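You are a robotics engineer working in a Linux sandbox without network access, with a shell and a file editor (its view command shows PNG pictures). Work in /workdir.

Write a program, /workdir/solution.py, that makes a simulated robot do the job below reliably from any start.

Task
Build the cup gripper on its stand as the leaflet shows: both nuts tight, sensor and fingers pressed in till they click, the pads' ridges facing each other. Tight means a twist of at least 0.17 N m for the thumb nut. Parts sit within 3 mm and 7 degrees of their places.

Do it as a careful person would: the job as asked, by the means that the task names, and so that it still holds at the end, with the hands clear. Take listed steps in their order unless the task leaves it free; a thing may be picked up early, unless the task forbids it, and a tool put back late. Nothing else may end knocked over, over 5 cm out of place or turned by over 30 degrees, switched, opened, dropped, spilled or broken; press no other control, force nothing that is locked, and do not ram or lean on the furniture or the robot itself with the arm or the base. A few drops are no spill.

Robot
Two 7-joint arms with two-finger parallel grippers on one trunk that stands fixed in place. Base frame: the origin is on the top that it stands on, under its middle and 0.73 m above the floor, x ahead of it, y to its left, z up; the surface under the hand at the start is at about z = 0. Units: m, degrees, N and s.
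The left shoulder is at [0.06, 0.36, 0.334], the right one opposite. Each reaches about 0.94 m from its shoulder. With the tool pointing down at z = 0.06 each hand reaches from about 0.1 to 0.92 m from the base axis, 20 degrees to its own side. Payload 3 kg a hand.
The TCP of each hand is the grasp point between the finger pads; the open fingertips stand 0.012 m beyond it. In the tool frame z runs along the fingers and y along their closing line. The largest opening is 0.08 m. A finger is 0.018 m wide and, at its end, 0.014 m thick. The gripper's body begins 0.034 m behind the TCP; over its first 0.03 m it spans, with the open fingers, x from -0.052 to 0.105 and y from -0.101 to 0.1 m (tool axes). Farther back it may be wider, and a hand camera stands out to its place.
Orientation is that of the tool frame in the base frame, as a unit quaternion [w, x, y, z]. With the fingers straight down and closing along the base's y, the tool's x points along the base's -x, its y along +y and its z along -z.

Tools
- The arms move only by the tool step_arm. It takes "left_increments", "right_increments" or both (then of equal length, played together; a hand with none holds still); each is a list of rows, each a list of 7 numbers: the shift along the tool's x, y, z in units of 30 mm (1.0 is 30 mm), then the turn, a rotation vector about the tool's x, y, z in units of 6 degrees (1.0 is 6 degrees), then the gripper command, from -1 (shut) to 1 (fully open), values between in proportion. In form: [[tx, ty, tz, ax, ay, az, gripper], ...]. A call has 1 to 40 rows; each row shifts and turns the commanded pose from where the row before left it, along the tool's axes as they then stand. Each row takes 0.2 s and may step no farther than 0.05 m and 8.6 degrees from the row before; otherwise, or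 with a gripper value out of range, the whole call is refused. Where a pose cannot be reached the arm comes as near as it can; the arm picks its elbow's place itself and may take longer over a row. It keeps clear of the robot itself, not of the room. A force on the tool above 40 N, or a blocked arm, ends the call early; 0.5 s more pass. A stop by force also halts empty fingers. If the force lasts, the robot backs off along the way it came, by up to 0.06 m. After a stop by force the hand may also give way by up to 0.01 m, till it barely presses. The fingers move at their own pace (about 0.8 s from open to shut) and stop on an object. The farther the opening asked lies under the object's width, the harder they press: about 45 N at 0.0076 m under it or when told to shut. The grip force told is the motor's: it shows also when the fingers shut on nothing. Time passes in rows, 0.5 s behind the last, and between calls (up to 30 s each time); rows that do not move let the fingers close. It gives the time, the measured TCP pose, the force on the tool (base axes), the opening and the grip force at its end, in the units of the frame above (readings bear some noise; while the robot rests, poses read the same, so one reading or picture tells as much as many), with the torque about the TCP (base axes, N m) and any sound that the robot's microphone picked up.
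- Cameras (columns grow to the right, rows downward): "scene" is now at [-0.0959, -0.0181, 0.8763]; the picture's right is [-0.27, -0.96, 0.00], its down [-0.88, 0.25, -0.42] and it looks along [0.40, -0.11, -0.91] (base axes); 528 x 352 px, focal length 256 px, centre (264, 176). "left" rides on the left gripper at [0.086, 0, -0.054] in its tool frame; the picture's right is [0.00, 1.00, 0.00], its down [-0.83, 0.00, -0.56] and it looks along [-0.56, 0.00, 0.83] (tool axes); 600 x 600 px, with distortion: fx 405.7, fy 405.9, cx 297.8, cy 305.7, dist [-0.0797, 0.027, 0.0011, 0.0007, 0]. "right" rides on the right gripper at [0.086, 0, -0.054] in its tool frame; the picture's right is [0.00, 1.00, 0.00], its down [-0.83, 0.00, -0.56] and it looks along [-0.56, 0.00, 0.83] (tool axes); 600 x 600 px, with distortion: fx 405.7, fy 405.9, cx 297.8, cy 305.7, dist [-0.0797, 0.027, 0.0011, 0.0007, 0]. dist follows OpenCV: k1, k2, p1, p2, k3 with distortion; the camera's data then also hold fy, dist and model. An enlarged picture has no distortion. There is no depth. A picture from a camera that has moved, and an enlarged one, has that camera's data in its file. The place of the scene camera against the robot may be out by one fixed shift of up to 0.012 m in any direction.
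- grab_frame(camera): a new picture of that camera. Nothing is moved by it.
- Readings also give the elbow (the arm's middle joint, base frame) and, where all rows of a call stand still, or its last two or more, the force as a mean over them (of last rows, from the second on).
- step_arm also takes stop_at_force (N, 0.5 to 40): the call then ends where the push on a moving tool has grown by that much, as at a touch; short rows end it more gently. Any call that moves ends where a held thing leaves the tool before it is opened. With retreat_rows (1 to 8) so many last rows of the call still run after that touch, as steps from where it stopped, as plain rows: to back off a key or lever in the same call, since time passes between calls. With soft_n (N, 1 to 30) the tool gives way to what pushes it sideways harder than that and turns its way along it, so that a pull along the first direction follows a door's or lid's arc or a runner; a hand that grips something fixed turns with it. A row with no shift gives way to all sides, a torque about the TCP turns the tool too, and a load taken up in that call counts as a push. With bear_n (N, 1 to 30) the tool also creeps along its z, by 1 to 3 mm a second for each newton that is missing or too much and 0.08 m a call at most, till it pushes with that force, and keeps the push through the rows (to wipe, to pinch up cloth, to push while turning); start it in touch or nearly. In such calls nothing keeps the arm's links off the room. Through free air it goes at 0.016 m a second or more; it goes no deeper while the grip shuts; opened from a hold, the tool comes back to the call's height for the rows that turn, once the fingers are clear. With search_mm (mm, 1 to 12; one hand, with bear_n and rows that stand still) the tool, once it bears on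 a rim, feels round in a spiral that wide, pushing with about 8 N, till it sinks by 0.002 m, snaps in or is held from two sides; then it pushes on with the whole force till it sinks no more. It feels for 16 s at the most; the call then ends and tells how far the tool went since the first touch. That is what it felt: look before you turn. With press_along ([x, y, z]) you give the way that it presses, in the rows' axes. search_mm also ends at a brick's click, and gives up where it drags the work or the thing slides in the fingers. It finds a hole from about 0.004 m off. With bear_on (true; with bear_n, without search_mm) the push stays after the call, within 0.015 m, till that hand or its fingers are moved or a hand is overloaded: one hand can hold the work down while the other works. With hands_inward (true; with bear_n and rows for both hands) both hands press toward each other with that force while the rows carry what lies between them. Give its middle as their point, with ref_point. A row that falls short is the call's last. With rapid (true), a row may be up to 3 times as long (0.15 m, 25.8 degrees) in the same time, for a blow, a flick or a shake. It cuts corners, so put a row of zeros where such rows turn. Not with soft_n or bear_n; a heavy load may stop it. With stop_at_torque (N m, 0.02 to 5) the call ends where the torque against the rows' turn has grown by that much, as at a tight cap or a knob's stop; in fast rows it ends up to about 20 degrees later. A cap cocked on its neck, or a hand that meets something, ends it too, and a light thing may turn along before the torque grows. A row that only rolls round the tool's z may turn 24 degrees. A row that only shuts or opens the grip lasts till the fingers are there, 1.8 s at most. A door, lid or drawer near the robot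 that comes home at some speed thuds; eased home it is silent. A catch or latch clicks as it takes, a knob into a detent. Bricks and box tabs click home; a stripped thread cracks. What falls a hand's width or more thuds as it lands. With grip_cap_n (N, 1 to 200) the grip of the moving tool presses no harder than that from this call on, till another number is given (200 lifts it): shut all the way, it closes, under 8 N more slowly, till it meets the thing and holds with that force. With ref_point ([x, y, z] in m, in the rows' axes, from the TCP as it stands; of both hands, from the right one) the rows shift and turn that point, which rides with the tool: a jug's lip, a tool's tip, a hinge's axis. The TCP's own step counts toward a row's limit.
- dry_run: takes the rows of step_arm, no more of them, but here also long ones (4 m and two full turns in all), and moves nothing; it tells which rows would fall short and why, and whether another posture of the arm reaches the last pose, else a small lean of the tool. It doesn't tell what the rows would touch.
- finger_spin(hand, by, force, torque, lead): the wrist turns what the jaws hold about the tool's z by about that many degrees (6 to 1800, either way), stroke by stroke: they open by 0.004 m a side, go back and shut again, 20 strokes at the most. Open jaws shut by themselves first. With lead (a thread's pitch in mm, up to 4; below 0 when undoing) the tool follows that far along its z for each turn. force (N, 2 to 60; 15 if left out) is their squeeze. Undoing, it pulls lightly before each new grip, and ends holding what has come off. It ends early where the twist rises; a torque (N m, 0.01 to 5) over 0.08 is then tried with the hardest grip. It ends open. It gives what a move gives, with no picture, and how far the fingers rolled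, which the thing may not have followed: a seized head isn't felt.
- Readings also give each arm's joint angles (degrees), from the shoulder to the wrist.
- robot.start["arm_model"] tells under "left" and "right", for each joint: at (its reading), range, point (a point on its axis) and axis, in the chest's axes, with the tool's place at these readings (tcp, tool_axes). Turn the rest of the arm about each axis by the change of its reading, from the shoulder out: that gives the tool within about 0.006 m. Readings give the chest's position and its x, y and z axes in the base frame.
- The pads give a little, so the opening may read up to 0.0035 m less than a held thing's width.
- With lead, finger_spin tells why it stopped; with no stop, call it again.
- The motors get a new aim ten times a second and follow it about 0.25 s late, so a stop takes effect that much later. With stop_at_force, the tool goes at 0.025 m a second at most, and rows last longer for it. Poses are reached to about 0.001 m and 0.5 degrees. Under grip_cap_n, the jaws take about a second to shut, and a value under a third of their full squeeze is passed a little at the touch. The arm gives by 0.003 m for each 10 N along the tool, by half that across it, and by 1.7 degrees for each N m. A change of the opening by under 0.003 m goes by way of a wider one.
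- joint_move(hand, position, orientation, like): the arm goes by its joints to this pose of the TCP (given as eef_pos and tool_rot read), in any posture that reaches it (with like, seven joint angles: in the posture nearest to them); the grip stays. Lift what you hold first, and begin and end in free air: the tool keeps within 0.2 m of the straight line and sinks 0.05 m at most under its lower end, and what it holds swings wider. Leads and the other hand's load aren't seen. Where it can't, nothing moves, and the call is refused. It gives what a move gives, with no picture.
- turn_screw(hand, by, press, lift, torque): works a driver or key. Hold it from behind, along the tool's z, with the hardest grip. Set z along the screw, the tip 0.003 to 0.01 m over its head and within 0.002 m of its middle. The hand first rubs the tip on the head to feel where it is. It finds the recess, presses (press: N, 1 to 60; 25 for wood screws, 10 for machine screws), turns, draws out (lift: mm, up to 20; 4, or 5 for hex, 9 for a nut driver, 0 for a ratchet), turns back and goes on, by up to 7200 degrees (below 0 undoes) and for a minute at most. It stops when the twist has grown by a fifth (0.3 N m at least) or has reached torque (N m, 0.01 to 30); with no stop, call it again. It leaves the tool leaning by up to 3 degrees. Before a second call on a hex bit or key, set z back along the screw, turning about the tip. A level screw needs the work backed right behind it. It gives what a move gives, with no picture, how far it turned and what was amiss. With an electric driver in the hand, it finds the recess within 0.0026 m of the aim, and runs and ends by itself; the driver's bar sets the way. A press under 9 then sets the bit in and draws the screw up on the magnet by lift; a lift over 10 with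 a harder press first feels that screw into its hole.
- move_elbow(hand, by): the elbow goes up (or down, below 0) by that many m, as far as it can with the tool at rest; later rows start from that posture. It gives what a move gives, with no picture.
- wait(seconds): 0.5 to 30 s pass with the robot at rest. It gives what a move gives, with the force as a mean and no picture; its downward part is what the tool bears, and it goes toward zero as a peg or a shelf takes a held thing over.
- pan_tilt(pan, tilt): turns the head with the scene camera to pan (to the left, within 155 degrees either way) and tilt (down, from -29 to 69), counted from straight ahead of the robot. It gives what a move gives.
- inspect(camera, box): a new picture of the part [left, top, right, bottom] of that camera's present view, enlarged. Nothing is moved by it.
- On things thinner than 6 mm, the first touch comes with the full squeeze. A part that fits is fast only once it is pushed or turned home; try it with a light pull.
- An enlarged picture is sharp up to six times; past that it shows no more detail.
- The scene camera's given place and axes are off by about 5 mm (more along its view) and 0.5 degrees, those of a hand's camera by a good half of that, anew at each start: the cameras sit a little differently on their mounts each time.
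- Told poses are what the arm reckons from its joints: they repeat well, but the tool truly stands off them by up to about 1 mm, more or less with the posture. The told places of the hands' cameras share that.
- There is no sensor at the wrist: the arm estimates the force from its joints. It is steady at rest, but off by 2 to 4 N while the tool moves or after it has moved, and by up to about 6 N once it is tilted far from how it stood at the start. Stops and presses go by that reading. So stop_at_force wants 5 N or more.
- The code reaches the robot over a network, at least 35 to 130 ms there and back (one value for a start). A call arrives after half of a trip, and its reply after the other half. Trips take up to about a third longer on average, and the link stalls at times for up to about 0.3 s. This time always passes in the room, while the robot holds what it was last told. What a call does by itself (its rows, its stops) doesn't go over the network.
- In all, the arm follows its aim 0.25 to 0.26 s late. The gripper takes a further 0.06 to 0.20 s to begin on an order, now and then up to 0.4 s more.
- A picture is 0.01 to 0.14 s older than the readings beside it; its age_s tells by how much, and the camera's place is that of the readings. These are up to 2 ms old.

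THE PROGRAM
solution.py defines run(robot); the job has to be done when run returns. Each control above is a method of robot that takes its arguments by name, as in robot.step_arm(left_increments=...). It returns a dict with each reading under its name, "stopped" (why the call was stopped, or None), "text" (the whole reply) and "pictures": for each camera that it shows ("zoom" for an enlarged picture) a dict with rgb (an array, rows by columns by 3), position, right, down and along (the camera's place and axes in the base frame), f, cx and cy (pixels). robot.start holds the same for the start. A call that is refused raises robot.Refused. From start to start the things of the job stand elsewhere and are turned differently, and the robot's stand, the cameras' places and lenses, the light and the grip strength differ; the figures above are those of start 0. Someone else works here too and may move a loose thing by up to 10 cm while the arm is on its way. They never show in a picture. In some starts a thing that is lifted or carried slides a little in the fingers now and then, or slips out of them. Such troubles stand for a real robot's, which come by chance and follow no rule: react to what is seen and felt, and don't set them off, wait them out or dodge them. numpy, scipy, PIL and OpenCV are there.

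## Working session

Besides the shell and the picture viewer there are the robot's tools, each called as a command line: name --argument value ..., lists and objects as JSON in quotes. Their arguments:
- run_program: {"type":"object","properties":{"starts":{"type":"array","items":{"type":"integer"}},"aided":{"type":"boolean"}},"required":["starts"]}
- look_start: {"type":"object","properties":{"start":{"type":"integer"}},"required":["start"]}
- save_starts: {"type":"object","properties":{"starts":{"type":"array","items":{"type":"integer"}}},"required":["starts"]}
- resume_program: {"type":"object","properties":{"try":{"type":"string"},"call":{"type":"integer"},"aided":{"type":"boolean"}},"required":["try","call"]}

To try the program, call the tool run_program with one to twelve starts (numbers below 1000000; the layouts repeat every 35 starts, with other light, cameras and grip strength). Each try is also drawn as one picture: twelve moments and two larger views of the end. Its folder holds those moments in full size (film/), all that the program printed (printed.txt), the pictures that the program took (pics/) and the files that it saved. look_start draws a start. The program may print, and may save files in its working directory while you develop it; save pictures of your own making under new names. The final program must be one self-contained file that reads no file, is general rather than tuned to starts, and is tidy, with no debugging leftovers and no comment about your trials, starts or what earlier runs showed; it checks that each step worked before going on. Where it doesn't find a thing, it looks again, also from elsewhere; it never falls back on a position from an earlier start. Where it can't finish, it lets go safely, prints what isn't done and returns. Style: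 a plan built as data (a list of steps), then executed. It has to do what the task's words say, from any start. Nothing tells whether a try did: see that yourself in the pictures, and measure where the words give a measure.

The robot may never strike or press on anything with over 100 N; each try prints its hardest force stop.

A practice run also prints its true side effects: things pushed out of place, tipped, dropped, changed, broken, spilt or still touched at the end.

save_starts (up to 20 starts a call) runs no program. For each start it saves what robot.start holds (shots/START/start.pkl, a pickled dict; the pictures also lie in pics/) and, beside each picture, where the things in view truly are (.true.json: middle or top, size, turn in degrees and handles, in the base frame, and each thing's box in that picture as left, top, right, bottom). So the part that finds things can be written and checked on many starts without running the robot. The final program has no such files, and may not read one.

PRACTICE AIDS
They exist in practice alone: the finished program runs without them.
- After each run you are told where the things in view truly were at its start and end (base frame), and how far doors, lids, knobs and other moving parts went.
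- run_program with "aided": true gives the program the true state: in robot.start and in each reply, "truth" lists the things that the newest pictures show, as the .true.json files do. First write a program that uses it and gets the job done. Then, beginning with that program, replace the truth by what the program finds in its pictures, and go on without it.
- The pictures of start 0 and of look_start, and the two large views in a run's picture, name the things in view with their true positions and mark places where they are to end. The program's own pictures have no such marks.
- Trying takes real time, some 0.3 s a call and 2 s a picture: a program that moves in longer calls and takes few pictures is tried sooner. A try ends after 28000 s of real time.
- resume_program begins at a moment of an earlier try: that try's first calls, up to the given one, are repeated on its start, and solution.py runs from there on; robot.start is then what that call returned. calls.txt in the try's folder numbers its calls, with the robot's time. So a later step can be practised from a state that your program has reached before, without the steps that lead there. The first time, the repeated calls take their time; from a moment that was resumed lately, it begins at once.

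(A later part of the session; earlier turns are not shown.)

```bash
cd /workdir && cat src/40* src/50* src/55*
```

```text
# -------------------------------------------------------------------- arms

POINTING_DOWN = np.diag([-1.0, 1.0, -1.0, 1.0])
FULL_OPENING = 80.0
FINGERTIP = 12.0
PAD = 18.0
RELEASE = 5.0
ROW_UNITS = (30, 30, 30, 6, 6, 6)
MOST_ROWS = 40
JOINT_MARGINS = (6, 6, 6, 3, 6, 6, 8)


def hand_pose(x, y, z, yaw, tilt=0.0):
    """The tool pointing down. Its camera looks along `yaw`, and more steeply with `tilt`."""
    return level(x, y, z, yaw) @ POINTING_DOWN @ twist((0, 0, 0, 0, tilt, 0))


@functools.lru_cache
def jaws(opening):
    """The fingers and the palm, in the tool's frame."""
    return Body([box(half_x, half_y, top, tip, y=side * (opening / 2 + half_y)) for side in (-1, 1)
                 for half_x, half_y, top, tip in ((9, 7.25, -6, FINGERTIP), (11, 10.5, -34, -6))]
                + [box(21, 103, -100, -34)])


@functools.lru_cache
def whole_hand(opening):
    """The jaws with the box behind them, the camera and the wrist."""
    return Body(jaws(opening).solids + [box(17, 21, -80, -33, x=-37), box(44, 24, -100, -40, x=65),
                                        Prism(circle(75, corners=12), -300, -100)])


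def backed(tool, distance):
    """The tool's pose, drawn back along its fingers."""
    return tool @ level(z=-distance)


def line(start, goal, stride=40.0):
    """Poses along a straight line, without the start."""
    step = offset(start, goal)
    count = int(np.ceil(max(norm(step[:3]) / stride, norm(step[3:]) / 7.5, 1e-6)))
    return [start @ twist(step * (i + 1) / count) for i in range(count)]


def camera_frame(picture):
    axes = np.c_[picture["right"], picture["down"], picture["along"]]
    return frame(1000 * np.asarray(picture["position"]), Rotation.from_matrix(axes).as_matrix())


class Chain:
    """The joints of one arm."""

    def __init__(self, model, chest):
        self.rest, self.range = np.array(model["at"]), np.array(model["range"])
        self.points = 1000 * (np.array(model["point"]) + chest)
        self.axes = unit(np.array(model["axis"]))
        self.tool = frame(1000 * (np.array(model["tcp"]) + chest), np.array(model["tool_axes"]).T)
        self.base = self.points[0, :2]

    def forward(self, joints):
        """The tool's frame, and a point and the direction of each joint's axis."""
        turn, shift, points, axes = np.eye(3), np.zeros(3), [], []
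        for point, axis, angle in zip(self.points, self.axes, joints - self.rest):
            points.append(turn @ point + shift)
            axes.append(turn @ axis)
            turn = turn @ rotation(axis * angle)
            shift = points[-1] - turn @ point
        return frame(shift, turn) @ self.tool, np.array(points), np.array(axes)

    def links(self, joints):
        """Roomy (body, pose) pairs round the upper arm, the forearm and the hand."""
        tool, points, _ = self.forward(joints)
        pairs = []
        for a, b, radius in ((points[1], points[3], 115), (points[3], points[5], 100), (points[5], points[6], 75)):
            link = Body([Prism(circle(radius, corners=8), -80, norm(b - a) + 80)])
            pairs.append((link, frame(a) @ aligning((0, 0, 1), b - a)))
        return pairs + [(whole_hand(FULL_OPENING), tool)]

    def bearing(self, pose):
        x, y = pose[:2, 3] - self.base
        return np.degrees(np.arctan2(y, x))

    def solve(self, pose, near=None, swings=(0,)):
        """Joint angles for the pose: near the given ones, or else with the elbow as upright as can be. Or None."""
        if near is not None:
            return self.converge(pose, near, 0)
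        sense = np.sign(self.axes[0, 2])
        bearing = self.bearing(pose)
        roll = -sense * wrap(np.degrees(np.arctan2(-pose[0, 1], pose[1, 1])) - bearing)
        for swing in swings:
            seed = [sense * bearing - 70 * swing, -40 if swing else 10, 50 * swing, 165 if swing else 135,
                    80 * swing, 60 if swing else 35, roll - 90 * swing]
            seed[6] = self.range[6].mean() + wrap(seed[6] - self.range[6].mean())
            joints = self.converge(pose, np.array(seed, float), 0 if swing else 6)
            if joints is not None:
                return joints
        return None

    def converge(self, pose, joints, upright_turns):
        low, high = (self.range + np.outer(JOINT_MARGINS, (1, -1))).T
        joints = np.clip(joints, low, high)
        for turn in range(30):
            tool, points, axes = self.forward(joints)
            error = np.r_[(pose[:3, 3] - tool[:3, 3]) / 300, cv2.Rodrigues(pose[:3, :3] @ tool[:3, :3].T)[0][:, 0]]
            if turn >= upright_turns and norm(error) < 1e-3:
                return joints
            jacobian = np.r_[np.cross(axes, tool[:3, 3] - points).T / 300, axes.T]
            wish = np.eye(7)[2] * -0.5 * np.radians(joints[2]) * (turn < upright_turns)
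            for _ in range(2):
                inverse = jacobian.T @ inv(jacobian @ jacobian.T + 1e-3 * np.eye(6))
                step = np.degrees(inverse @ error + wish - inverse @ jacobian @ wish)
                stuck = ((joints <= low) & (step < 0)) | ((joints >= high) & (step > 0))
                if not stuck.any():
                    break
                jacobian = jacobian * ~stuck
            joints = np.clip(joints + step * min(1.0, 20 / max(abs(step).max(), 1e-6)), low, high)
        return None


class Arm:
    """One arm with its gripper and camera. `aim` is the pose that it was last told to take.

    Each arm is a little off in its own way, so each keeps the pose at which it has found the `stand`.
    `shunned` holds the poses that it has lately failed to take."""

    def __init__(self, robot, name):
        self.robot, self.name = robot, name
        self.chain = Chain(robot.start["arm_model"][name], np.array(robot.start["chest position"]))
        self.side = 1 if name == "left" else -1
        self.lens, self.clicked = robot.start["pictures"][name], False
        self.read(robot.start)
        self.aim, self.opening, self.load, self.still = self.pose, FULL_OPENING, None, True
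        self.stand, self.shunned = None, []
        self.mount = inv(self.pose) @ camera_frame(self.lens)
        self.parking = level(*self.chain.base, 0, 60 * self.side) @ hand_pose(420, 0, 380, 0)

    def read(self, reply):
        w, x, y, z = reply[self.name + "_tool_rot"]
        self.pose = frame(1000 * np.array(reply[self.name + "_eef_pos"]), Rotation.from_quat([x, y, z, w]).as_matrix())
        self.width = 1000 * reply[self.name + "_width"]
        self.joints = np.array(reply[self.name + "_joint angles"])
        self.force, self.torque = np.array(reply[self.name + "_contact_force"]), np.array(reply[self.name + "_ft_torque"])
        self.clicked |= any(sound in str(reply.get("heard")) for sound in ("snap", "click"))
        self.text = reply["text"]  # dev
        self.reply = reply  # dev
        return reply

    def call(self, control, **arguments):
        self.still = control == "wait"
        return self.read(getattr(self.robot, control)(**arguments))

    def rows(self, poses):
        grip = float(np.clip(2 * self.opening / FULL_OPENING - 1, -1, 1))
        steps = [offset(a, b) / ROW_UNITS for a, b in zip([self.aim] + poses, poses)]
        return {self.name + "_increments": [[*step.tolist(), grip] for step in steps]}

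    def play(self, poses, **options):
        """Steps through the poses, one row each. Tells whether it got to the last one.

        Rows only add up, so `aim` is drawn toward where the hand arrives in free air, lest it drift."""
        for first in range(0, len(poses), MOST_ROWS):
            some = poses[first:first + MOST_ROWS]
            stopped = self.call("step_arm", **self.rows(some), **options)["stopped"]
            error = offset(some[-1], self.pose)
            if stopped or norm(error[:3]) > 12 or norm(error[3:]) > 5:
                trace("   stop", self.name, (stopped or self.text[:200])[:110], error)  # dev
                self.aim = self.pose
                return False
            moved, self.aim = norm(some[-1][:3, 3] - self.aim[:3, 3]), some[-1]
            trace("   # err", self.name, round(moved), self.pose[:3, 3] - self.aim[:3, 3], self.force)  # dev
            if moved > 5 and norm(self.force) < 4.5:
                self.aim = frame(0.4 * (self.pose[:3, 3] - self.aim[:3, 3])) @ self.aim
        return True

    def bear_down(self, force, **options):
        """Presses straight down with that force, and eases off."""
        self.call("step_arm", **self.rows([self.aim] * 8), bear_n=force, press_along=(-self.aim[2, :3]).tolist(), **options)
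        trace("   bore", force, self.pose[:3, 3] - self.aim[:3, 3], self.force, self.text.split("time:")[0][:300])  # dev
        self.aim = self.pose

    def move(self, *goals, stride=40.0, **options):
        poses = [self.aim]
        for goal in goals:
            poses += line(poses[-1], goal, stride)
        return self.play(poses[1:], **options)

    def follow(self, path):
        """Moves along closely spaced poses in rows of full length."""
        kept = [self.aim]
        for pose, after in zip(path, path[1:]):
            if len(line(kept[-1], after)) > 1:
                kept.append(pose)
        return self.move(*kept[1:], path[-1])

    def can_follow(self, path):
        """Whether the robot finds that it can take the path without touching itself."""
        some = [path[int(i)] for i in np.linspace(0, len(path) - 1, min(len(path), MOST_ROWS))]
        try:
            text = self.robot.dry_run(**self.rows(some))["text"]
        except self.robot.Refused as e:
            trace("   refused", e)  # dev
            return False
        if "every row is in reach" not in text: trace("   dry", text[:400])  # dev
        return "every row is in reach" in text

    def settle(self, goal):
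        """Goes to a pose nearby, and takes out some of the miss if friction leaves a large one."""
        if not self.move(goal, stride=10, stop_at_force=12):
            return False
        trace("   miss", self.pose[:3, 3] - goal[:3, 3])  # dev
        return abs(self.pose[2, 3] - goal[2, 3]) < 2 and (gap(self.pose, goal) < 0.6 or self.move(goal))

    def roll(self, centre, angle):
        """Moves the hand's axis onto that of `centre`, and rolls it to that angle from it."""
        now = yaw_of(inv(centre) @ self.aim)
        angles = np.linspace(now, angle, 1 + int(np.ceil(abs(angle - now) / 23)))
        return self.play([centre @ level(yaw=each) for each in angles])

    def feels_twist(self, torque):
        """Turns what is between the jaws clockwise, by half a turn at most. Tells whether it took that twist."""
        stopped = self.call("finger_spin", hand=self.name, by=180, force=60, torque=torque, lead=THREAD_PITCH)["stopped"]
        self.aim, self.opening = self.pose, self.width
        trace("  spin", stopped, self.reply.get("fingers rolled"))  # dev
        return "twist" in str(stopped)

    def set_opening(self, opening, **options):
        self.opening = float(np.clip(opening, 0, FULL_OPENING))
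        return self.play([self.aim], **options)

    def jump(self, pose):
        """Goes through free air by the joints. Tells whether it got there."""
        joints = self.chain.solve(pose)
        if joints is None:
            return False
        x, y, z, w = Rotation.from_matrix(pose[:3, :3]).as_quat().tolist()
        try:
            self.call("joint_move", hand=self.name, position=(pose[:3, 3] / 1000).tolist(),
                      orientation=[w, x, y, z], like=joints.tolist())
        except self.robot.Refused:
            return False
        arrived = norm(offset(pose, self.pose)) < 4
        self.aim = pose if arrived else self.pose
        return arrived

    def vantage(self, point, turn, tilt, distance):
        """The tool's pose from which the camera looks at the point, turned that far from the arm's own bearing."""
        tool = hand_pose(0, 0, 0, self.chain.bearing(frame(point)) + turn, tilt)
        return frame(point - apply(tool @ self.mount, (0, 0, distance))) @ tool

    def picture(self, corners):
        """An enlarged picture of that part of the hand camera's view, taken at rest."""
        if not self.still:
            self.call("wait", seconds=0.5)
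        reply = self.robot.inspect(camera=self.name, box=[int(round(corner)) for corner in corners])
        return View(reply["pictures"]["zoom"], self.pose @ self.mount)

    def look(self, points, margin=6.0):
        """An enlarged picture that holds the points."""
        local = apply(inv(self.pose @ self.mount), points)
        flat = local[:, :2] / np.maximum(local[:, 2:], 20)
        squared = np.minimum(np.sum(flat ** 2, axis=1, keepdims=True), 1.5)
        bent = flat * (1 + self.lens["dist"][0] * squared + self.lens["dist"][1] * squared ** 2)
        pixels = self.lens["f"] * bent + (self.lens["cx"], self.lens["cy"])
        size = self.lens["rgb"].shape[0]
        low, high = np.clip(pixels.min(axis=0), 0, size), np.clip(pixels.max(axis=0), 0, size)
        half = np.clip((high - low).max() / 2 + margin * self.lens["f"] / max(local[:, 2].mean(), 20), 50, size / 2)
        middle = np.clip((low + high) / 2, half, size - half)
        return self.picture(np.r_[middle - half, middle + half])

    def screens(self):
        """What of the hand and its load may hide things from its camera."""
        return [(jaws(round(self.width)), self.pose)] + ([self.load.seen_from(self.pose).solid] if self.load else [])
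# ------------------------------------------------------------ keeping clear

PLENTY = 12.0
MARGINS = dict(leaflet=5.0, notebook=3.0)
LOOSE_MARGIN = 1.5
ROBOT_MARGIN = 6.0
CELL = 20.0


class Obstacles:
    """Points to keep clear of, each with the margin that it wants."""

    def __init__(self, arm, loose, fixed):
        clouds = [(thing.cloud, MARGINS.get(thing.kind, LOOSE_MARGIN)) for thing in loose]
        clouds += [(thing.cloud, 0.0) for thing in fixed] + [(TRUNK[arm.name].cloud, ROBOT_MARGIN)]
        self.points = np.vstack([points for points, _ in clouds])
        self.margins = np.concatenate([np.full(len(points), margin) for points, margin in clouds])
        self.tree = cKDTree(self.points)
        cells = np.round(self.points / CELL)
        _, firsts, self.cell_of = np.unique(cells @ (1e6, 1e3, 1), return_index=True, return_inverse=True)
        self.cells = cells[firsts] * CELL

    def room(self, *solids):
        """How far the (body, pose) pairs stay beyond all margins, up to PLENTY."""
        least, reach = PLENTY, PLENTY + ROBOT_MARGIN + CELL
        for body, pose in solids:
            back = inv(pose)
            cells = apply(back, self.cells)
            close = (abs(cells - body.middle) > body.high - body.middle + reach) @ np.ones(3) == 0
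            close[close] = body.distance(cells[close]) < reach
            if close.any():
                some = np.flatnonzero(close[self.cell_of])
                least = min(least, (body.distance(apply(back, self.points[some])) - self.margins[some]).min())
        return least

    def hand_room(self, tool, opening, load=None):
        """The room round the hand and the thing in it; below zero too where the hand would touch the table."""
        hand = whole_hand(round(opening))
        if lowest(hand, tool) < 1.5:
            return -1.0
        return self.room((hand, tool), *([load.seen_from(tool).solid] if load else []))

    def clear_of_forearm(self, points):
        """Whether the arm keeps clear from its elbow to its wrist, given the points of its joints."""
        return self.tree.query(np.linspace(points[3], points[5], 8))[0].min() > 62
# --------------------------------------------------------------- the table

LIKELY = 0.22
SURE = 0.42
EXAMINED = 2.0
SOCKETS = [level(x, 0, 12) for x in (-62, 62)]


def overlap(a, b):
    """Whether two things would stand in each other."""
    if norm(a.middle - b.middle) > a.shape.radius + b.shape.radius or abs(a.bottom - b.bottom) > RAISED:
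        return False
    small, large = sorted((a, b), key=lambda thing: thing.shape.radius)
    if not (is_flat(a.pose) and is_flat(b.pose)):
        return np.mean(large.shape.distance(apply(inv(large.pose), small.cloud)) < 0.5) > 0.25
    points = np.float32(small.cloud[::5, :2])
    outlines = [cv2.convexHull(np.float32(apply(large.pose, solid.corners)[:, :2])) for solid in large.shape.solids]
    return np.mean([any(cv2.pointPolygonTest(outline, point, True) > -1 for outline in outlines) for point in points]) > 0.25


@dataclass(eq=False)
class Built(Thing):
    """A part on the stand: where it was seen and where it belongs, both in the stand's frame."""
    seat: np.ndarray = field(default_factory=level)


class Table:
    """What is known of the things on the table. `expected` counts the loose things of each kind that must be there."""

    def __init__(self, expected):
        self.expected = collections.Counter(expected, holder=1, notebook=1)
        self.loose, self.leaflet, self.stand = [], None, None
        self.built = [Built("stand", level())]

    @property
    def assembly(self):
        return [thing.seen_from(self.stand) for thing in self.built]

    def of_kind(self, kind):
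        return sorted((thing for thing in self.loose if thing.kind == kind), key=lambda thing: -thing.score)

    def all_found(self, kind):
        return sum(thing.score > SURE for thing in self.of_kind(kind)) >= self.expected[kind]

    def open_seats(self, step):
        return [seat for seat in step.seats
                if not any(thing.kind == step.kind and gap(thing.seat, seat) < 5 for thing in self.built)]

    def add_built(self, kind, seat, pose):
        """Counts a part as built, given the pose in the stand's frame at which it was seen."""
        x, y, _, _, _, yaw = offset(seat, pose)
        self.built.append(Built(kind, seat @ level(x, y, 0, yaw), seat=seat))
        self.expected[kind] -= 1

    def obstacles(self, arm, but=(), more=()):
        return Obstacles(arm, [thing for thing in self.loose if thing not in but] + [self.leaflet],
                         self.assembly + list(more))

    def screens(self, arm):
        """What is sure to be there and may hide things from the arm's camera."""
        return arm.screens() + [thing.solid for thing in self.assembly + [self.leaflet]] + [(TRUNK[arm.name], np.eye(4))]

    def known(self, arm):
        """The screens, and the loose things that were seen well."""
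        return self.screens(arm) + [thing.solid for thing in self.loose if thing.score > SURE]

    def take_in(self, view, screens, kinds=None):
        """Brings the loose things up to date from a picture."""
        kinds = kinds or set(+self.expected)
        found = [thing for kind in sorted(kinds - {"finger"}) for thing in detect(view, kind, screens)]
        found = without_rivals(view, [thing for thing in found if thing.score > LIKELY])
        found += [pin_down(view, "finger", holder.pose @ socket, screens, 2, (0,))
                  for holder in found if holder.kind == "holder" for socket in SOCKETS]
        self.merge(found, [thing for thing in self.loose if not is_gone(view, thing, screens)])
        if "sensor" in kinds and not self.all_found("sensor"):
            supports = [thing for thing in self.loose if thing.shape.radius > 25] + self.assembly[:1]
            self.merge(detect_perched_sensor(view, supports, screens), self.loose)

    def merge(self, found, known):
        """Keeps the best of what was just found and what was known, and no doubtful things beyond those expected."""
        self.loose = []
        for thing in sorted(found + known, key=lambda thing: weight(thing) * (1.4 if thing in found else 1), reverse=True):
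            if thing.score > LIKELY and not any(overlap(thing, other) for other in self.loose):
                self.loose.append(thing)
        self.loose = [thing for thing in self.loose if thing.score > SURE or not self.all_found(thing.kind)]
```

```bash
cd /workdir && cat src/60* src/70* src/80*
```

```text
# ---------------------------------------------------------------- planning

STAND_OFF = 70.0
ALL_ROUND = tuple(range(0, 360, 15))
ACROSS = (90, 270)
TILTS = ((0, 12, 24, -12), (36, 45, -22), (50, 56))
SKEWS = ((0,), (-15, 15), (-30, 30))
TIERS = [(tilts, skews) for skews in SKEWS for tilts in TILTS]
WOBBLE = collections.defaultdict(lambda: 20, sensor=4, finger=2)
TRAVEL_HEIGHTS = (90, 150, 220, 280, 340)
PLACES = np.array(list(itertools.product(range(200, 561, 30), range(-390, 391, 30))), float)
HUBS = np.array(list(itertools.product((300, 420), (-220, 0, 220), (260,))), float)


@dataclass(frozen=True)
class Grip:
    """The part's width between the jaws, the fingertips' height on it, and the hand's yaws and place on it."""
    width: float
    tips: float
    yaws: tuple = (0, 180)
    at: tuple = (0, 0)
    for_fitting: bool = True

    def tool(self, part, yaw, tilt):
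        """The hand on the part, clear of the table; None where the jaws would get no hold."""
        closing = part.pose[:3, :3] @ rotation((0, 0, yaw))[:, 1]
        if abs(closing[2]) > 0.35:
            return None
        reach = PAD / 2 * (np.cos(np.radians(tilt)) + abs(np.sin(np.radians(tilt))))
        height = min(self.tips + reach, part.shape.high[2] - 4) if is_tipped(part.pose) else self.tips + reach
        pad = apply(part.pose, (*self.at, height))
        tool = backed(hand_pose(*pad, np.degrees(np.arctan2(-closing[0], closing[1])), tilt), FINGERTIP - PAD / 2)
        rise = max(2 - lowest(whole_hand(FULL_OPENING), tool), 0)
        bite = apply(inv(part.pose), [pad + (0, 0, rise - reach + depth) for depth in (5, 10)])
        return lifted(tool, rise) if part.shape.distance(bite).min() < 1 else None


GRIPS = dict(
    disc=[Grip(58, 2.5, ALL_ROUND)],
    ring=[Grip(58, 2.5, ALL_ROUND)],
    motor=[Grip(58, 20, ALL_ROUND), Grip(58, 8, ALL_ROUND, for_fitting=False)],
    rail=[Grip(52, 4)] + [Grip(52, 4, at=(x, 0), for_fitting=False) for x in (-25, 25, -50, 50)],
    pinion=[Grip(16, 5, ALL_ROUND)],
    slide=[Grip(38, 12.5), Grip(38, 5, for_fitting=False), Grip(24, 5, ACROSS, (0, 5), for_fitting=False)],
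    stop=[Grip(20, 12.5, at=(x, 0)) for x in (-2.5, 2.5)]
    + [Grip(20, 5, for_fitting=False), Grip(12, 5, ACROSS, for_fitting=False)],
    cover=[Grip(52, 2), Grip(64, 2, ACROSS, for_fitting=False)],
    nut=[Grip(22, 5, ALL_ROUND)],
    sensor=[Grip(14, 14, ALL_ROUND), Grip(14, 21, ALL_ROUND)],
    finger=[Grip(22, 36), Grip(8, 36, ACROSS)],
    pad=[Grip(31, 12), Grip(24, 12, ACROSS, (3, 0), for_fitting=False)],
)


@dataclass(eq=False)
class Load(Thing):
    """A part in the jaws, with its pose in the tool's frame. `bias` is what a fit of it is off by when it has not slid."""
    grip: Grip = None
    tipped: bool = False
    bias: np.ndarray = field(default_factory=level)


@dataclass(eq=False)
class Grasp:
    """One way to take a part: with which arm, where the tool goes, and how far the jaws are open on the way.

    Jaws that come at a skew turn the part as they shut."""
    arm: Arm
    part: Thing
    grip: Grip
    yaw: float
    skew: float
    tilt: float
    tool: np.ndarray
    cost: float
    opening: float = FULL_OPENING

    def load(self, tool):
        """The part in the tool's frame, once the jaws have shut on it there and set it square."""
        pose = inv(tool) @ self.part.pose
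        pivot = apply(pose, (*self.grip.at, self.grip.tips))
        turn = aligning(pose[:3, :3] @ rotation((0, 0, self.yaw))[:, 1], (0, 1, 0))
        pose = frame(pivot * (1, 0, 1)) @ turn @ frame(-pivot) @ pose
        return Load(self.part.kind, pose, grip=self.grip, tipped=is_tipped(self.part.pose))

    def works(self, obstacles):
        """Whether the arm gets there and away again. If so, settles the opening and adds what is awkward to the cost."""
        width = (self.grip.width + PAD * abs(np.sin(np.radians(self.skew)))) / np.cos(np.radians(self.skew))
        own = apply(inv(self.tool), self.part.cloud)
        for slack in (14, 8, 5):
            self.opening = min(width + slack, FULL_OPENING)
            room = min(obstacles.hand_room(backed(self.tool, way), self.opening) for way in (0, 20, 45, STAND_OFF))
            if room > 1.5:
                break
        if room <= 0 or self.opening < width + 4 or whole_hand(round(self.opening)).holds(own).any():
            return False
        path, load = way_out(self.tool, self.part), self.load(self.tool)
        self.cost += strain(self.arm, obstacles, self.tool, path[-1]) + 2 * (14 - slack) + 40 / (1 + room)
        return self.cost < np.inf and all(obstacles.hand_room(pose, self.grip.width, load) > -1 for pose in path[1:])


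def grasps(arms, part, tilts, skews):
    """The grasps that suit the part as it lies, whatever stands round it."""
    for grip, tilt, skew in itertools.product(GRIPS[part.kind], tilts, skews):
        for yaw in grip.yaws if skew == 0 or grip.yaws is not ALL_ROUND else ():
            tool = grip.tool(part, yaw + skew, tilt)
            for arm in arms if tool is not None else ():
                incline = np.degrees(np.arcsin(abs(part.pose[2, :3] @ rotation((0, 0, yaw))[:, 1])))
                yield Grasp(arm, part, grip, yaw, skew, tilt, tool, abs(tilt) + abs(skew) + 3 * incline + norm(grip.at) / 3)


def strain(arm, obstacles, *poses):
    """How awkward a run of tool poses is for the arm with its elbow up; infinite where it is out of reach."""
    if any(near(pose, other, 15, 10) for pose in poses for other in arm.shunned):
        return np.inf
    joints, worst = None, 0.0
    for pose in poses:
        joints = arm.chain.solve(pose, joints)
        if joints is None or abs(joints[2]) > 25:
            return np.inf
        points = arm.chain.forward(joints)[1]
        if not obstacles.clear_of_forearm(points):
            return np.inf
        spare = np.minimum(joints - arm.chain.range[:, 0], arm.chain.range[:, 1] - joints)
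        crowding = max(260 - norm(points[5, :2] - arm.chain.base * (1, -1)), 0)
        worst = max(worst, np.sum(np.maximum(20 - spare, 0)) + max(50 - joints[3], 0) + abs(joints[2]) / 2 + crowding / 2)
    return worst


def way_out(tool, part):
    """The poses by which a part is lifted off the table, or out of what it sits in."""
    rise = 34 if part.bottom > RAISED else 6
    return [lifted(backed(tool, distance), rise) for distance in (0, 12, 30, STAND_OFF)]


@dataclass(eq=False)
class Fitting:
    """How a held part goes on the stand: its seat in the stand's frame, and how far above it the jaws let go."""
    seat: np.ndarray
    drop: float
    cost: float


def best_fitting(arm, load, step, table, obstacles):
    """The easiest way to bring a part, as it is held, to one of the step's open seats; or None."""
    turns, found = np.array(step.turns), []
    if load.grip.yaws is ALL_ROUND and LOOKS[load.kind].period < 90:
        turns = turns - yaw_of(inv(load.pose) @ level(yaw=90)) + 90
    for seat, turn in itertools.product(table.open_seats(step) if load.grip.for_fitting else (), turns):
        tool = table.stand @ seat @ level(yaw=turn) @ inv(load.pose)
        lean = np.degrees(np.arccos(min(-tool[2, 2], 1)))
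        for drop in np.arange(0, step.drop + 0.1, 1.0) if lean <= step.lean else ():
            if all(obstacles.hand_room(backed(lifted(tool, drop), way), load.grip.width + slack) > 0.4
                   for way, slack in ((0, -1), (0, RELEASE), (15, RELEASE), (45, RELEASE))):
                rolled = [tool @ level(yaw=roll) for roll in step.rolls]
                cost = strain(arm, obstacles, lifted(tool, step.entry + 40), tool, *rolled)
                found.append(Fitting(seat @ level(yaw=turn), drop, cost + lean + 2 * drop))
                break
    return min((fitting for fitting in found if fitting.cost < np.inf), key=lambda fitting: fitting.cost, default=None)


def setting(load):
    """How to set the load on the table as nearly upright as can be: the tool's pose, and the part once it is at rest.

    Where the hand cannot lean far enough, the part is left to rock over the last few degrees by itself."""
    erect, wobble = np.degrees(np.arctan2(load.pose[0, 2], -load.pose[2, 2])), WOBBLE[load.kind]
    for turn in sorted((0, 90, -90, 180), key=lambda turn: (abs(turn), abs(wrap(erect + turn)))):
        tilt, ways = wrap(erect + turn), []
        for spare in np.linspace(0, wobble, 6):
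            tool = hand_pose(0, 0, 0, 0, tilt - spare * np.sign(tilt))
            height = -lowest(load.shape, tool @ load.pose)
            fall = max(2 - lowest(whole_hand(FULL_OPENING), tool) - height, 0)
            if fall < 1 + wobble / 3:
                ways.append((spare + 3 * fall, lifted(tool, height + fall)))
        if ways:
            tool, rest = min(ways, key=lambda way: way[0])[1], hand_pose(0, 0, 0, 0, tilt) @ load.pose
            up = rest[2, :3] * (abs(rest[2, :3]) > 0.1)
            rest = aligning(rest[:3, :3] @ up, (0, 0, 1)) @ rest
            shifts = [frame(apply(pose, load.shape.middle) * (-1, -1, 0)) for pose in (tool @ load.pose, rest)]
            return shifts[0] @ tool, Thing(load.kind, lifted(shifts[1] @ rest, -lowest(load.shape, rest)), 1.0)
    return None


def sweep(chain, first, last, start, goal):
    """Tool poses from start to goal along the path that the joints take from their first angles to their last."""
    shares = np.linspace(0, 1, 2 + int(abs(last - first).max() / 2.5))
    poses = [chain.forward(first + share * (last - first))[0] for share in shares]
    before, after = offset(poses[0], start), offset(poses[-1], goal)
    poses = [pose @ twist(before + share * (after - before)) for pose, share in zip(poses, shares)]
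    return [lifted(pose, start[2, 3] + share * (goal[2, 3] - start[2, 3]) - pose[2, 3])
            for pose, share in zip(poses, shares)]


def leg(chain, start, joints, goal, room):
    """Closely spaced poses that lead the tool to the goal, as low as `room` allows; or None."""
    def raised(pose, solve):
        ends = [pose] + [backed(pose, (pose[2, 3] - height) / min(pose[2, 2], -0.5))
                         for height in TRAVEL_HEIGHTS if height > pose[2, 3] + 10]
        return [(end, angles) for end in ends for angles in [solve(end)] if angles is not None]

    tight = [(end, min(room(end), 2) - 1) for end in (start, goal)]

    def clear(pose):
        return room(pose) >= min(PLENTY - 2, *(least + norm(pose[:3, 3] - end[:3, 3]) / 20 if gap(pose, end) > 5 else least
                                               for end, least in tight))

    pairs = itertools.product(raised(start, lambda pose: chain.solve(pose, joints)), raised(goal, chain.solve))
    for (up, first), (over, last) in sorted(pairs, key=lambda pair: pair[0][0][2, 3] + pair[1][0][2, 3]):
        path = line(start, up, 20) + sweep(chain, first, last, up, over) + line(over, goal, 20)
        if all(clear(pose) for pose in path[len(path) // 2::3] + path):
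            return path
    return None


def routes(arm, goal, obstacles, opening):
    """Ways for the hand to the goal: the direct one, then those on which it turns at a place with more room."""
    def room(pose):
        return obstacles.hand_room(pose, opening, arm.load)

    hubs = sorted(HUBS, key=lambda hub: norm(hub - arm.aim[:3, 3]) + norm(hub - goal[:3, 3]))
    for stations in [[goal]] + [[frame(hub, arm.aim[:3, :3]), frame(hub, goal[:3, :3]), goal] for hub in hubs]:
        path, joints = [arm.aim], arm.joints
        for station in stations:
            poses = leg(arm.chain, path[-1], joints, station, room) if station is goal or room(station) > 5 else None
            if poses is None:
                break
            path, joints = path + poses, arm.chain.solve(station)
        else:
            yield path[1:]
# ----------------------------------------------------- getting about, looking

WHOLE = (0, 0, 600, 600)
QUARTERS = [(x, y, x + 340, y + 340) for y in (0, 200) for x in (0, 260)]
HALVES = [(0, 90, 350, 440), (250, 90, 600, 440)]
LOOKOUTS = [((310, 110, 400, 0, 34), QUARTERS), ((400, 120, 380, 0, 12), HALVES),
            ((430, 420, 380, 0, 12), HALVES), ((350, 430, 400, 0, 34), QUARTERS)]
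MORE_LOOKOUTS = [((300, 100, 300, -90, 20), QUARTERS), ((480, 180, 320, -70, 20), QUARTERS),
                 ((520, 380, 320, 0, 20), QUARTERS), ((360, 440, 300, 60, 20), QUARTERS)]
CALIBRATION = [(-170, 0, 20), (-85, 15, -20), (0, 30, -50), (0, 0, -10), (85, 0, 10)]


class Setback(Exception):
    """Something did not go as planned."""


class NoWay(Setback):
    """A hand cannot get to a pose. It has not set out."""


class Surveyor:
    """Moves the hands about, one at a time, and keeps the knowledge of the table up to date."""

    def __init__(self, robot, expected):
        self.robot, self.table = robot, Table(expected)
        self.arms, self.active = [Arm(robot, name) for name in ("left", "right")], None

    def travel(self, arm, goal, opening=None):
        if self.active not in (None, arm):
            self.park()
        ways = routes(arm, goal, self.table.obstacles(arm), max(arm.width, opening or 0))
        path = next(filter(arm.can_follow, ways), None)
        if path is None:
            raise NoWay(f"the {arm.name} hand has no way there")
        self.active, arm.opening = arm, opening or arm.opening
        if not arm.follow(path):
            raise Setback(f"the {arm.name} hand was stopped on its way")

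    def park(self):
        if self.active:
            self.travel(self.active, self.active.parking)
            self.active = None

    def look_round(self, arm, corners=WHOLE):
        view, screens = arm.picture(corners), self.table.screens(arm)
        self.table.take_in(view, screens)
        show("round", view, self.table.loose + [self.table.leaflet], arm.screens())  # dev
        view.cache.clear()
        return view

    def sweep(self, arm, lookouts):
        """Looks over the arm's side of the table. Gives the pictures, each with what hid things in it."""
        views = []
        for (x, y, z, yaw, tilt), tiles in lookouts:
            with contextlib.suppress(Setback):
                self.travel(arm, hand_pose(x, y * arm.side, z, yaw * arm.side, tilt), FULL_OPENING)
                views += [(self.look_round(arm, tile), arm.screens()) for tile in tiles]
        return views

    def overlook(self):
        """Finds the leaflet, the stand and the notebook roughly, with the head's camera."""
        table = self.table
        screens = [(TRUNK["left"], np.eye(4))] + [link for arm in self.arms for link in arm.chain.links(arm.joints)]
        for pan in (0, -20, 20):
            self.robot.pan_tilt(pan=pan, tilt=65)
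            self.robot.wait(seconds=0.5)
            picture = self.robot.grab_frame(camera="scene")["pictures"]["scene"]
            whole = View(picture, camera_frame(picture))
            table.leaflet, stands = detect_leaflet(whole, screens), []
            for middle in np.array([(350, 0, 0), (560, 400, 0), (560, -400, 0)]):
                half = 250 * whole.scale(middle) * whole.size / whole.size[0]
                pixel = np.clip(whole.project(middle), half, whole.size - half)
                corners = [int(round(corner)) for corner in (*(pixel - half), *(pixel + half))]
                picture = self.robot.inspect(camera="scene", box=corners)["pictures"]["zoom"]
                view = View(picture, camera_frame(picture))
                stands += detect(view, "stand", screens + [table.leaflet.solid])
                table.take_in(view, screens + [table.leaflet.solid], {"notebook"})
            stands = [stand for stand in stands if stand.score > 0.3]
            if stands and table.leaflet.score > 0.35:
                table.stand = upright(max(stands, key=lambda stand: stand.score).pose)
                return
        raise Setback("the stand and the leaflet are not to be seen")

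    def sight_stand(self, arm, reach):
        """The stand's pose as the hand's camera shows it, and the weights of its six freedoms."""
        shape, screens = SHAPES["stand"], arm.screens()
        view = arm.look(apply(self.table.stand, shape.corners), reach)
        poses = [self.table.stand @ level(yaw=yaw) for yaw in np.arange(-4, 4.1, 1.0)]
        guesses = [fit([(view, screens)], shape, pose, (9, 9, 6, 1, 1, 3), (4, 3, 2, 1.5, 1, 0.7, 0.5, 0.35, 0.35))
                   for _, pose in search(view, shape, poses, FLAT, reach, 1.5, screens, 3)]
        pose = max(guesses, key=lambda guess: edge_score(view, shape, guess, screens), default=None)
        if pose is None or edge_score(view, shape, pose, screens) < 0.35:
            raise Setback("the stand does not show in the hand's camera")
        show("stand", view, [Thing("stand", pose)], screens)  # dev
        rows = 0.3 * edge_equations(view, shape, pose, screens, 0.35)[0]
        doubt = inv(rows.T @ rows) + np.diag([0.25, 0.25, 0.25, 0.07, 0.07, 0.07]) ** 2
        return pose, np.linalg.cholesky(inv(doubt)).T

    def calibrate(self, arm):
        """Finds where the camera sits on the hand, from pictures of the stand taken from all round."""
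        table, sightings = self.table, []
        for turn, tilt, back in CALIBRATION:
            spot = level(*table.stand[:2, 3], 0, arm.chain.bearing(table.stand) + turn)
            with contextlib.suppress(Setback):
                self.travel(arm, spot @ hand_pose(-back, 0, 190, 0, tilt), FULL_OPENING)
                pose, weights = self.sight_stand(arm, 16 if sightings else 36)
                camera, table.stand = arm.pose @ arm.mount, upright(pose)
                sightings.append((camera, inv(camera) @ pose, weights))
        if len(sightings) < 3:
            raise Setback(f"the {arm.name} camera could not be calibrated")

        def misses(values):
            stand, change = table.stand @ twist(values[6:]), twist(values[:6])
            return np.concatenate([weights @ offset(stand, camera @ change @ seen) for camera, seen, weights in sightings]
                                  + [values / (4, 4, 4, 0.4, 0.4, 0.4, 20, 20, 0.6, 0.05, 0.05, 9)])

        values = least_squares(misses, np.zeros(12), loss="soft_l1", f_scale=2).x
        trace("cal", arm.name, len(sightings), values, round(np.sum(misses(values) ** 2), 1))  # dev
        arm.mount, table.stand = arm.mount @ twist(values[:6]), upright(table.stand @ twist(values[6:]))
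        arm.stand = table.stand

    def survey(self):
        """Clears the head's view, calibrates both hand cameras, and finds what is on the table."""
        table = self.table
        for arm in self.arms:
            arm.move(lifted(arm.aim, max(0, arm.parking[2, 3] - arm.aim[2, 3])))
        for arm in self.arms * 2:
            if gap(arm.pose, arm.parking) > 20:
                arm.jump(arm.parking)
        if any(gap(arm.pose, arm.parking) > 20 for arm in self.arms):
            raise Setback("the arms could not be moved aside")
        self.overlook()
        views, from_head = [], table.stand
        for arm in self.arms:
            self.calibrate(arm)
            if not views:
                shift = frame(table.stand[:3, 3] - from_head[:3, 3])
                table.leaflet, table.loose = table.leaflet.seen_from(shift), [t.seen_from(shift) for t in table.loose]
            views += self.sweep(arm, LOOKOUTS)
        before = table.leaflet.pose  # dev
        table.leaflet.pose = fit(views, *table.leaflet.solid, (10, 1, 10, 0, 2, 0), (12, 8, 5, 3, 2, 2))
        trace("leaflet", table.leaflet.pose[:2, 3], offset(before, table.leaflet.pose))  # dev
        trace("found", listing(table.loose))  # dev
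# -------------------------------------------------------------------- plan

@dataclass(frozen=True)
class Step:
    """One picture of the leaflet.

    seats:  where its parts go, in the stand's frame (x along the rods)
    onto:   the part that guides them in
    entry:  how far above its seat a part meets that guide
    drop:   how far it may slide down by itself, where the hand cannot follow
    snap:   the last bit of the way, which takes `fasten`
    turns:  the turns in the seat that make no difference
    lean:   how far from upright the hand may be
    aside:  how far to the side the part is held to look past it
    rolls:  the turns of the hand that must be within reach
    via:    where a part that lies on its side is stood up first"""
    name: str
    kind: str
    seats: list
    onto: str
    entry: float
    drop: float = 2
    snap: float = 0
    fasten: object = None
    turns: tuple = (0, 180)
    lean: float = 26
    aside: float = 55
    rolls: tuple = ()
    via: object = None

    def carry_out(self, builder):
        builder.add_parts(self)


@dataclass(frozen=True)
class Chore:
    """Work between the pictures of the leaflet."""
    name: str
    carry_out: object


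def pair(x, z):
    return [level(-x, 0, z), level(x, 0, z, 180)]


ON_A_NUT = Step("standing the sensor up", "sensor", pair(ROD, 124.6), "nut", entry=0, drop=0, turns=ALL_ROUND, lean=52)
PLAN = [
    Chore("looking over the table", Builder.survey),
    Chore("making room round the stand", Builder.make_room),
    Step("adapter disc", "disc", [level(z=28)], "stand", entry=87, drop=50, lean=14),
    Step("light ring", "ring", [level(z=40)], "stand", entry=75, drop=38, lean=14),
    Step("motor block", "motor", [level(z=50)], "stand", entry=65, drop=12),
    Chore("making room under the rail", Builder.make_room),
    Step("rail housing", "rail", [level(z=80)], "stand", entry=35, aside=85),
    Step("pinion", "pinion", [level(z=88)], "motor", entry=10, drop=8, lean=14),
    Step("toothed slides", "slide", pair(50, 88), "rail", entry=11, turns=(0,)),
    Step("end stops", "stop", pair(72.5, 88), "rail", entry=11),
    Step("cover plate", "cover", [level(z=99)], "stand", entry=16, aside=75),
    Step("thumb nuts", "nut", pair(ROD, 109), "stand", entry=6, snap=3.6, lean=3,
         fasten=Builder.screw_down, rolls=(-STROKE, STROKE)),
    Chore("checking the first nut", Builder.retighten),
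    Step("cup sensor", "sensor", [level(z=100.5)], "cover", entry=8.5, snap=2, lean=40,
         fasten=Builder.click_home, via=ON_A_NUT),
    Step("fingers", "finger", pair(50, 95.3), "slide", entry=15, snap=2, fasten=Builder.click_home),
    Step("cup pads", "pad", pair(50, 136.8), "finger", entry=30, snap=3, turns=(0,), fasten=Builder.press_home),
]


def run(robot):
    builder = Builder(robot, [step for step in PLAN if isinstance(step, Step)])
    builder = resumed(robot) or builder  # dev
    for done, step in enumerate(PLAN):
        if done < DEV["step"]: continue  # dev
        DEV["step"] = done  # dev
        try:
            step.carry_out(builder)
        except (Setback, robot.Refused) as trouble:
            print(f"Stopped at {step.name}: {trouble}. Not done: {', '.join(rest.name for rest in PLAN[done:])}.")
            break
    else:
        print("The cup gripper is built.")
    builder.withdraw()
```

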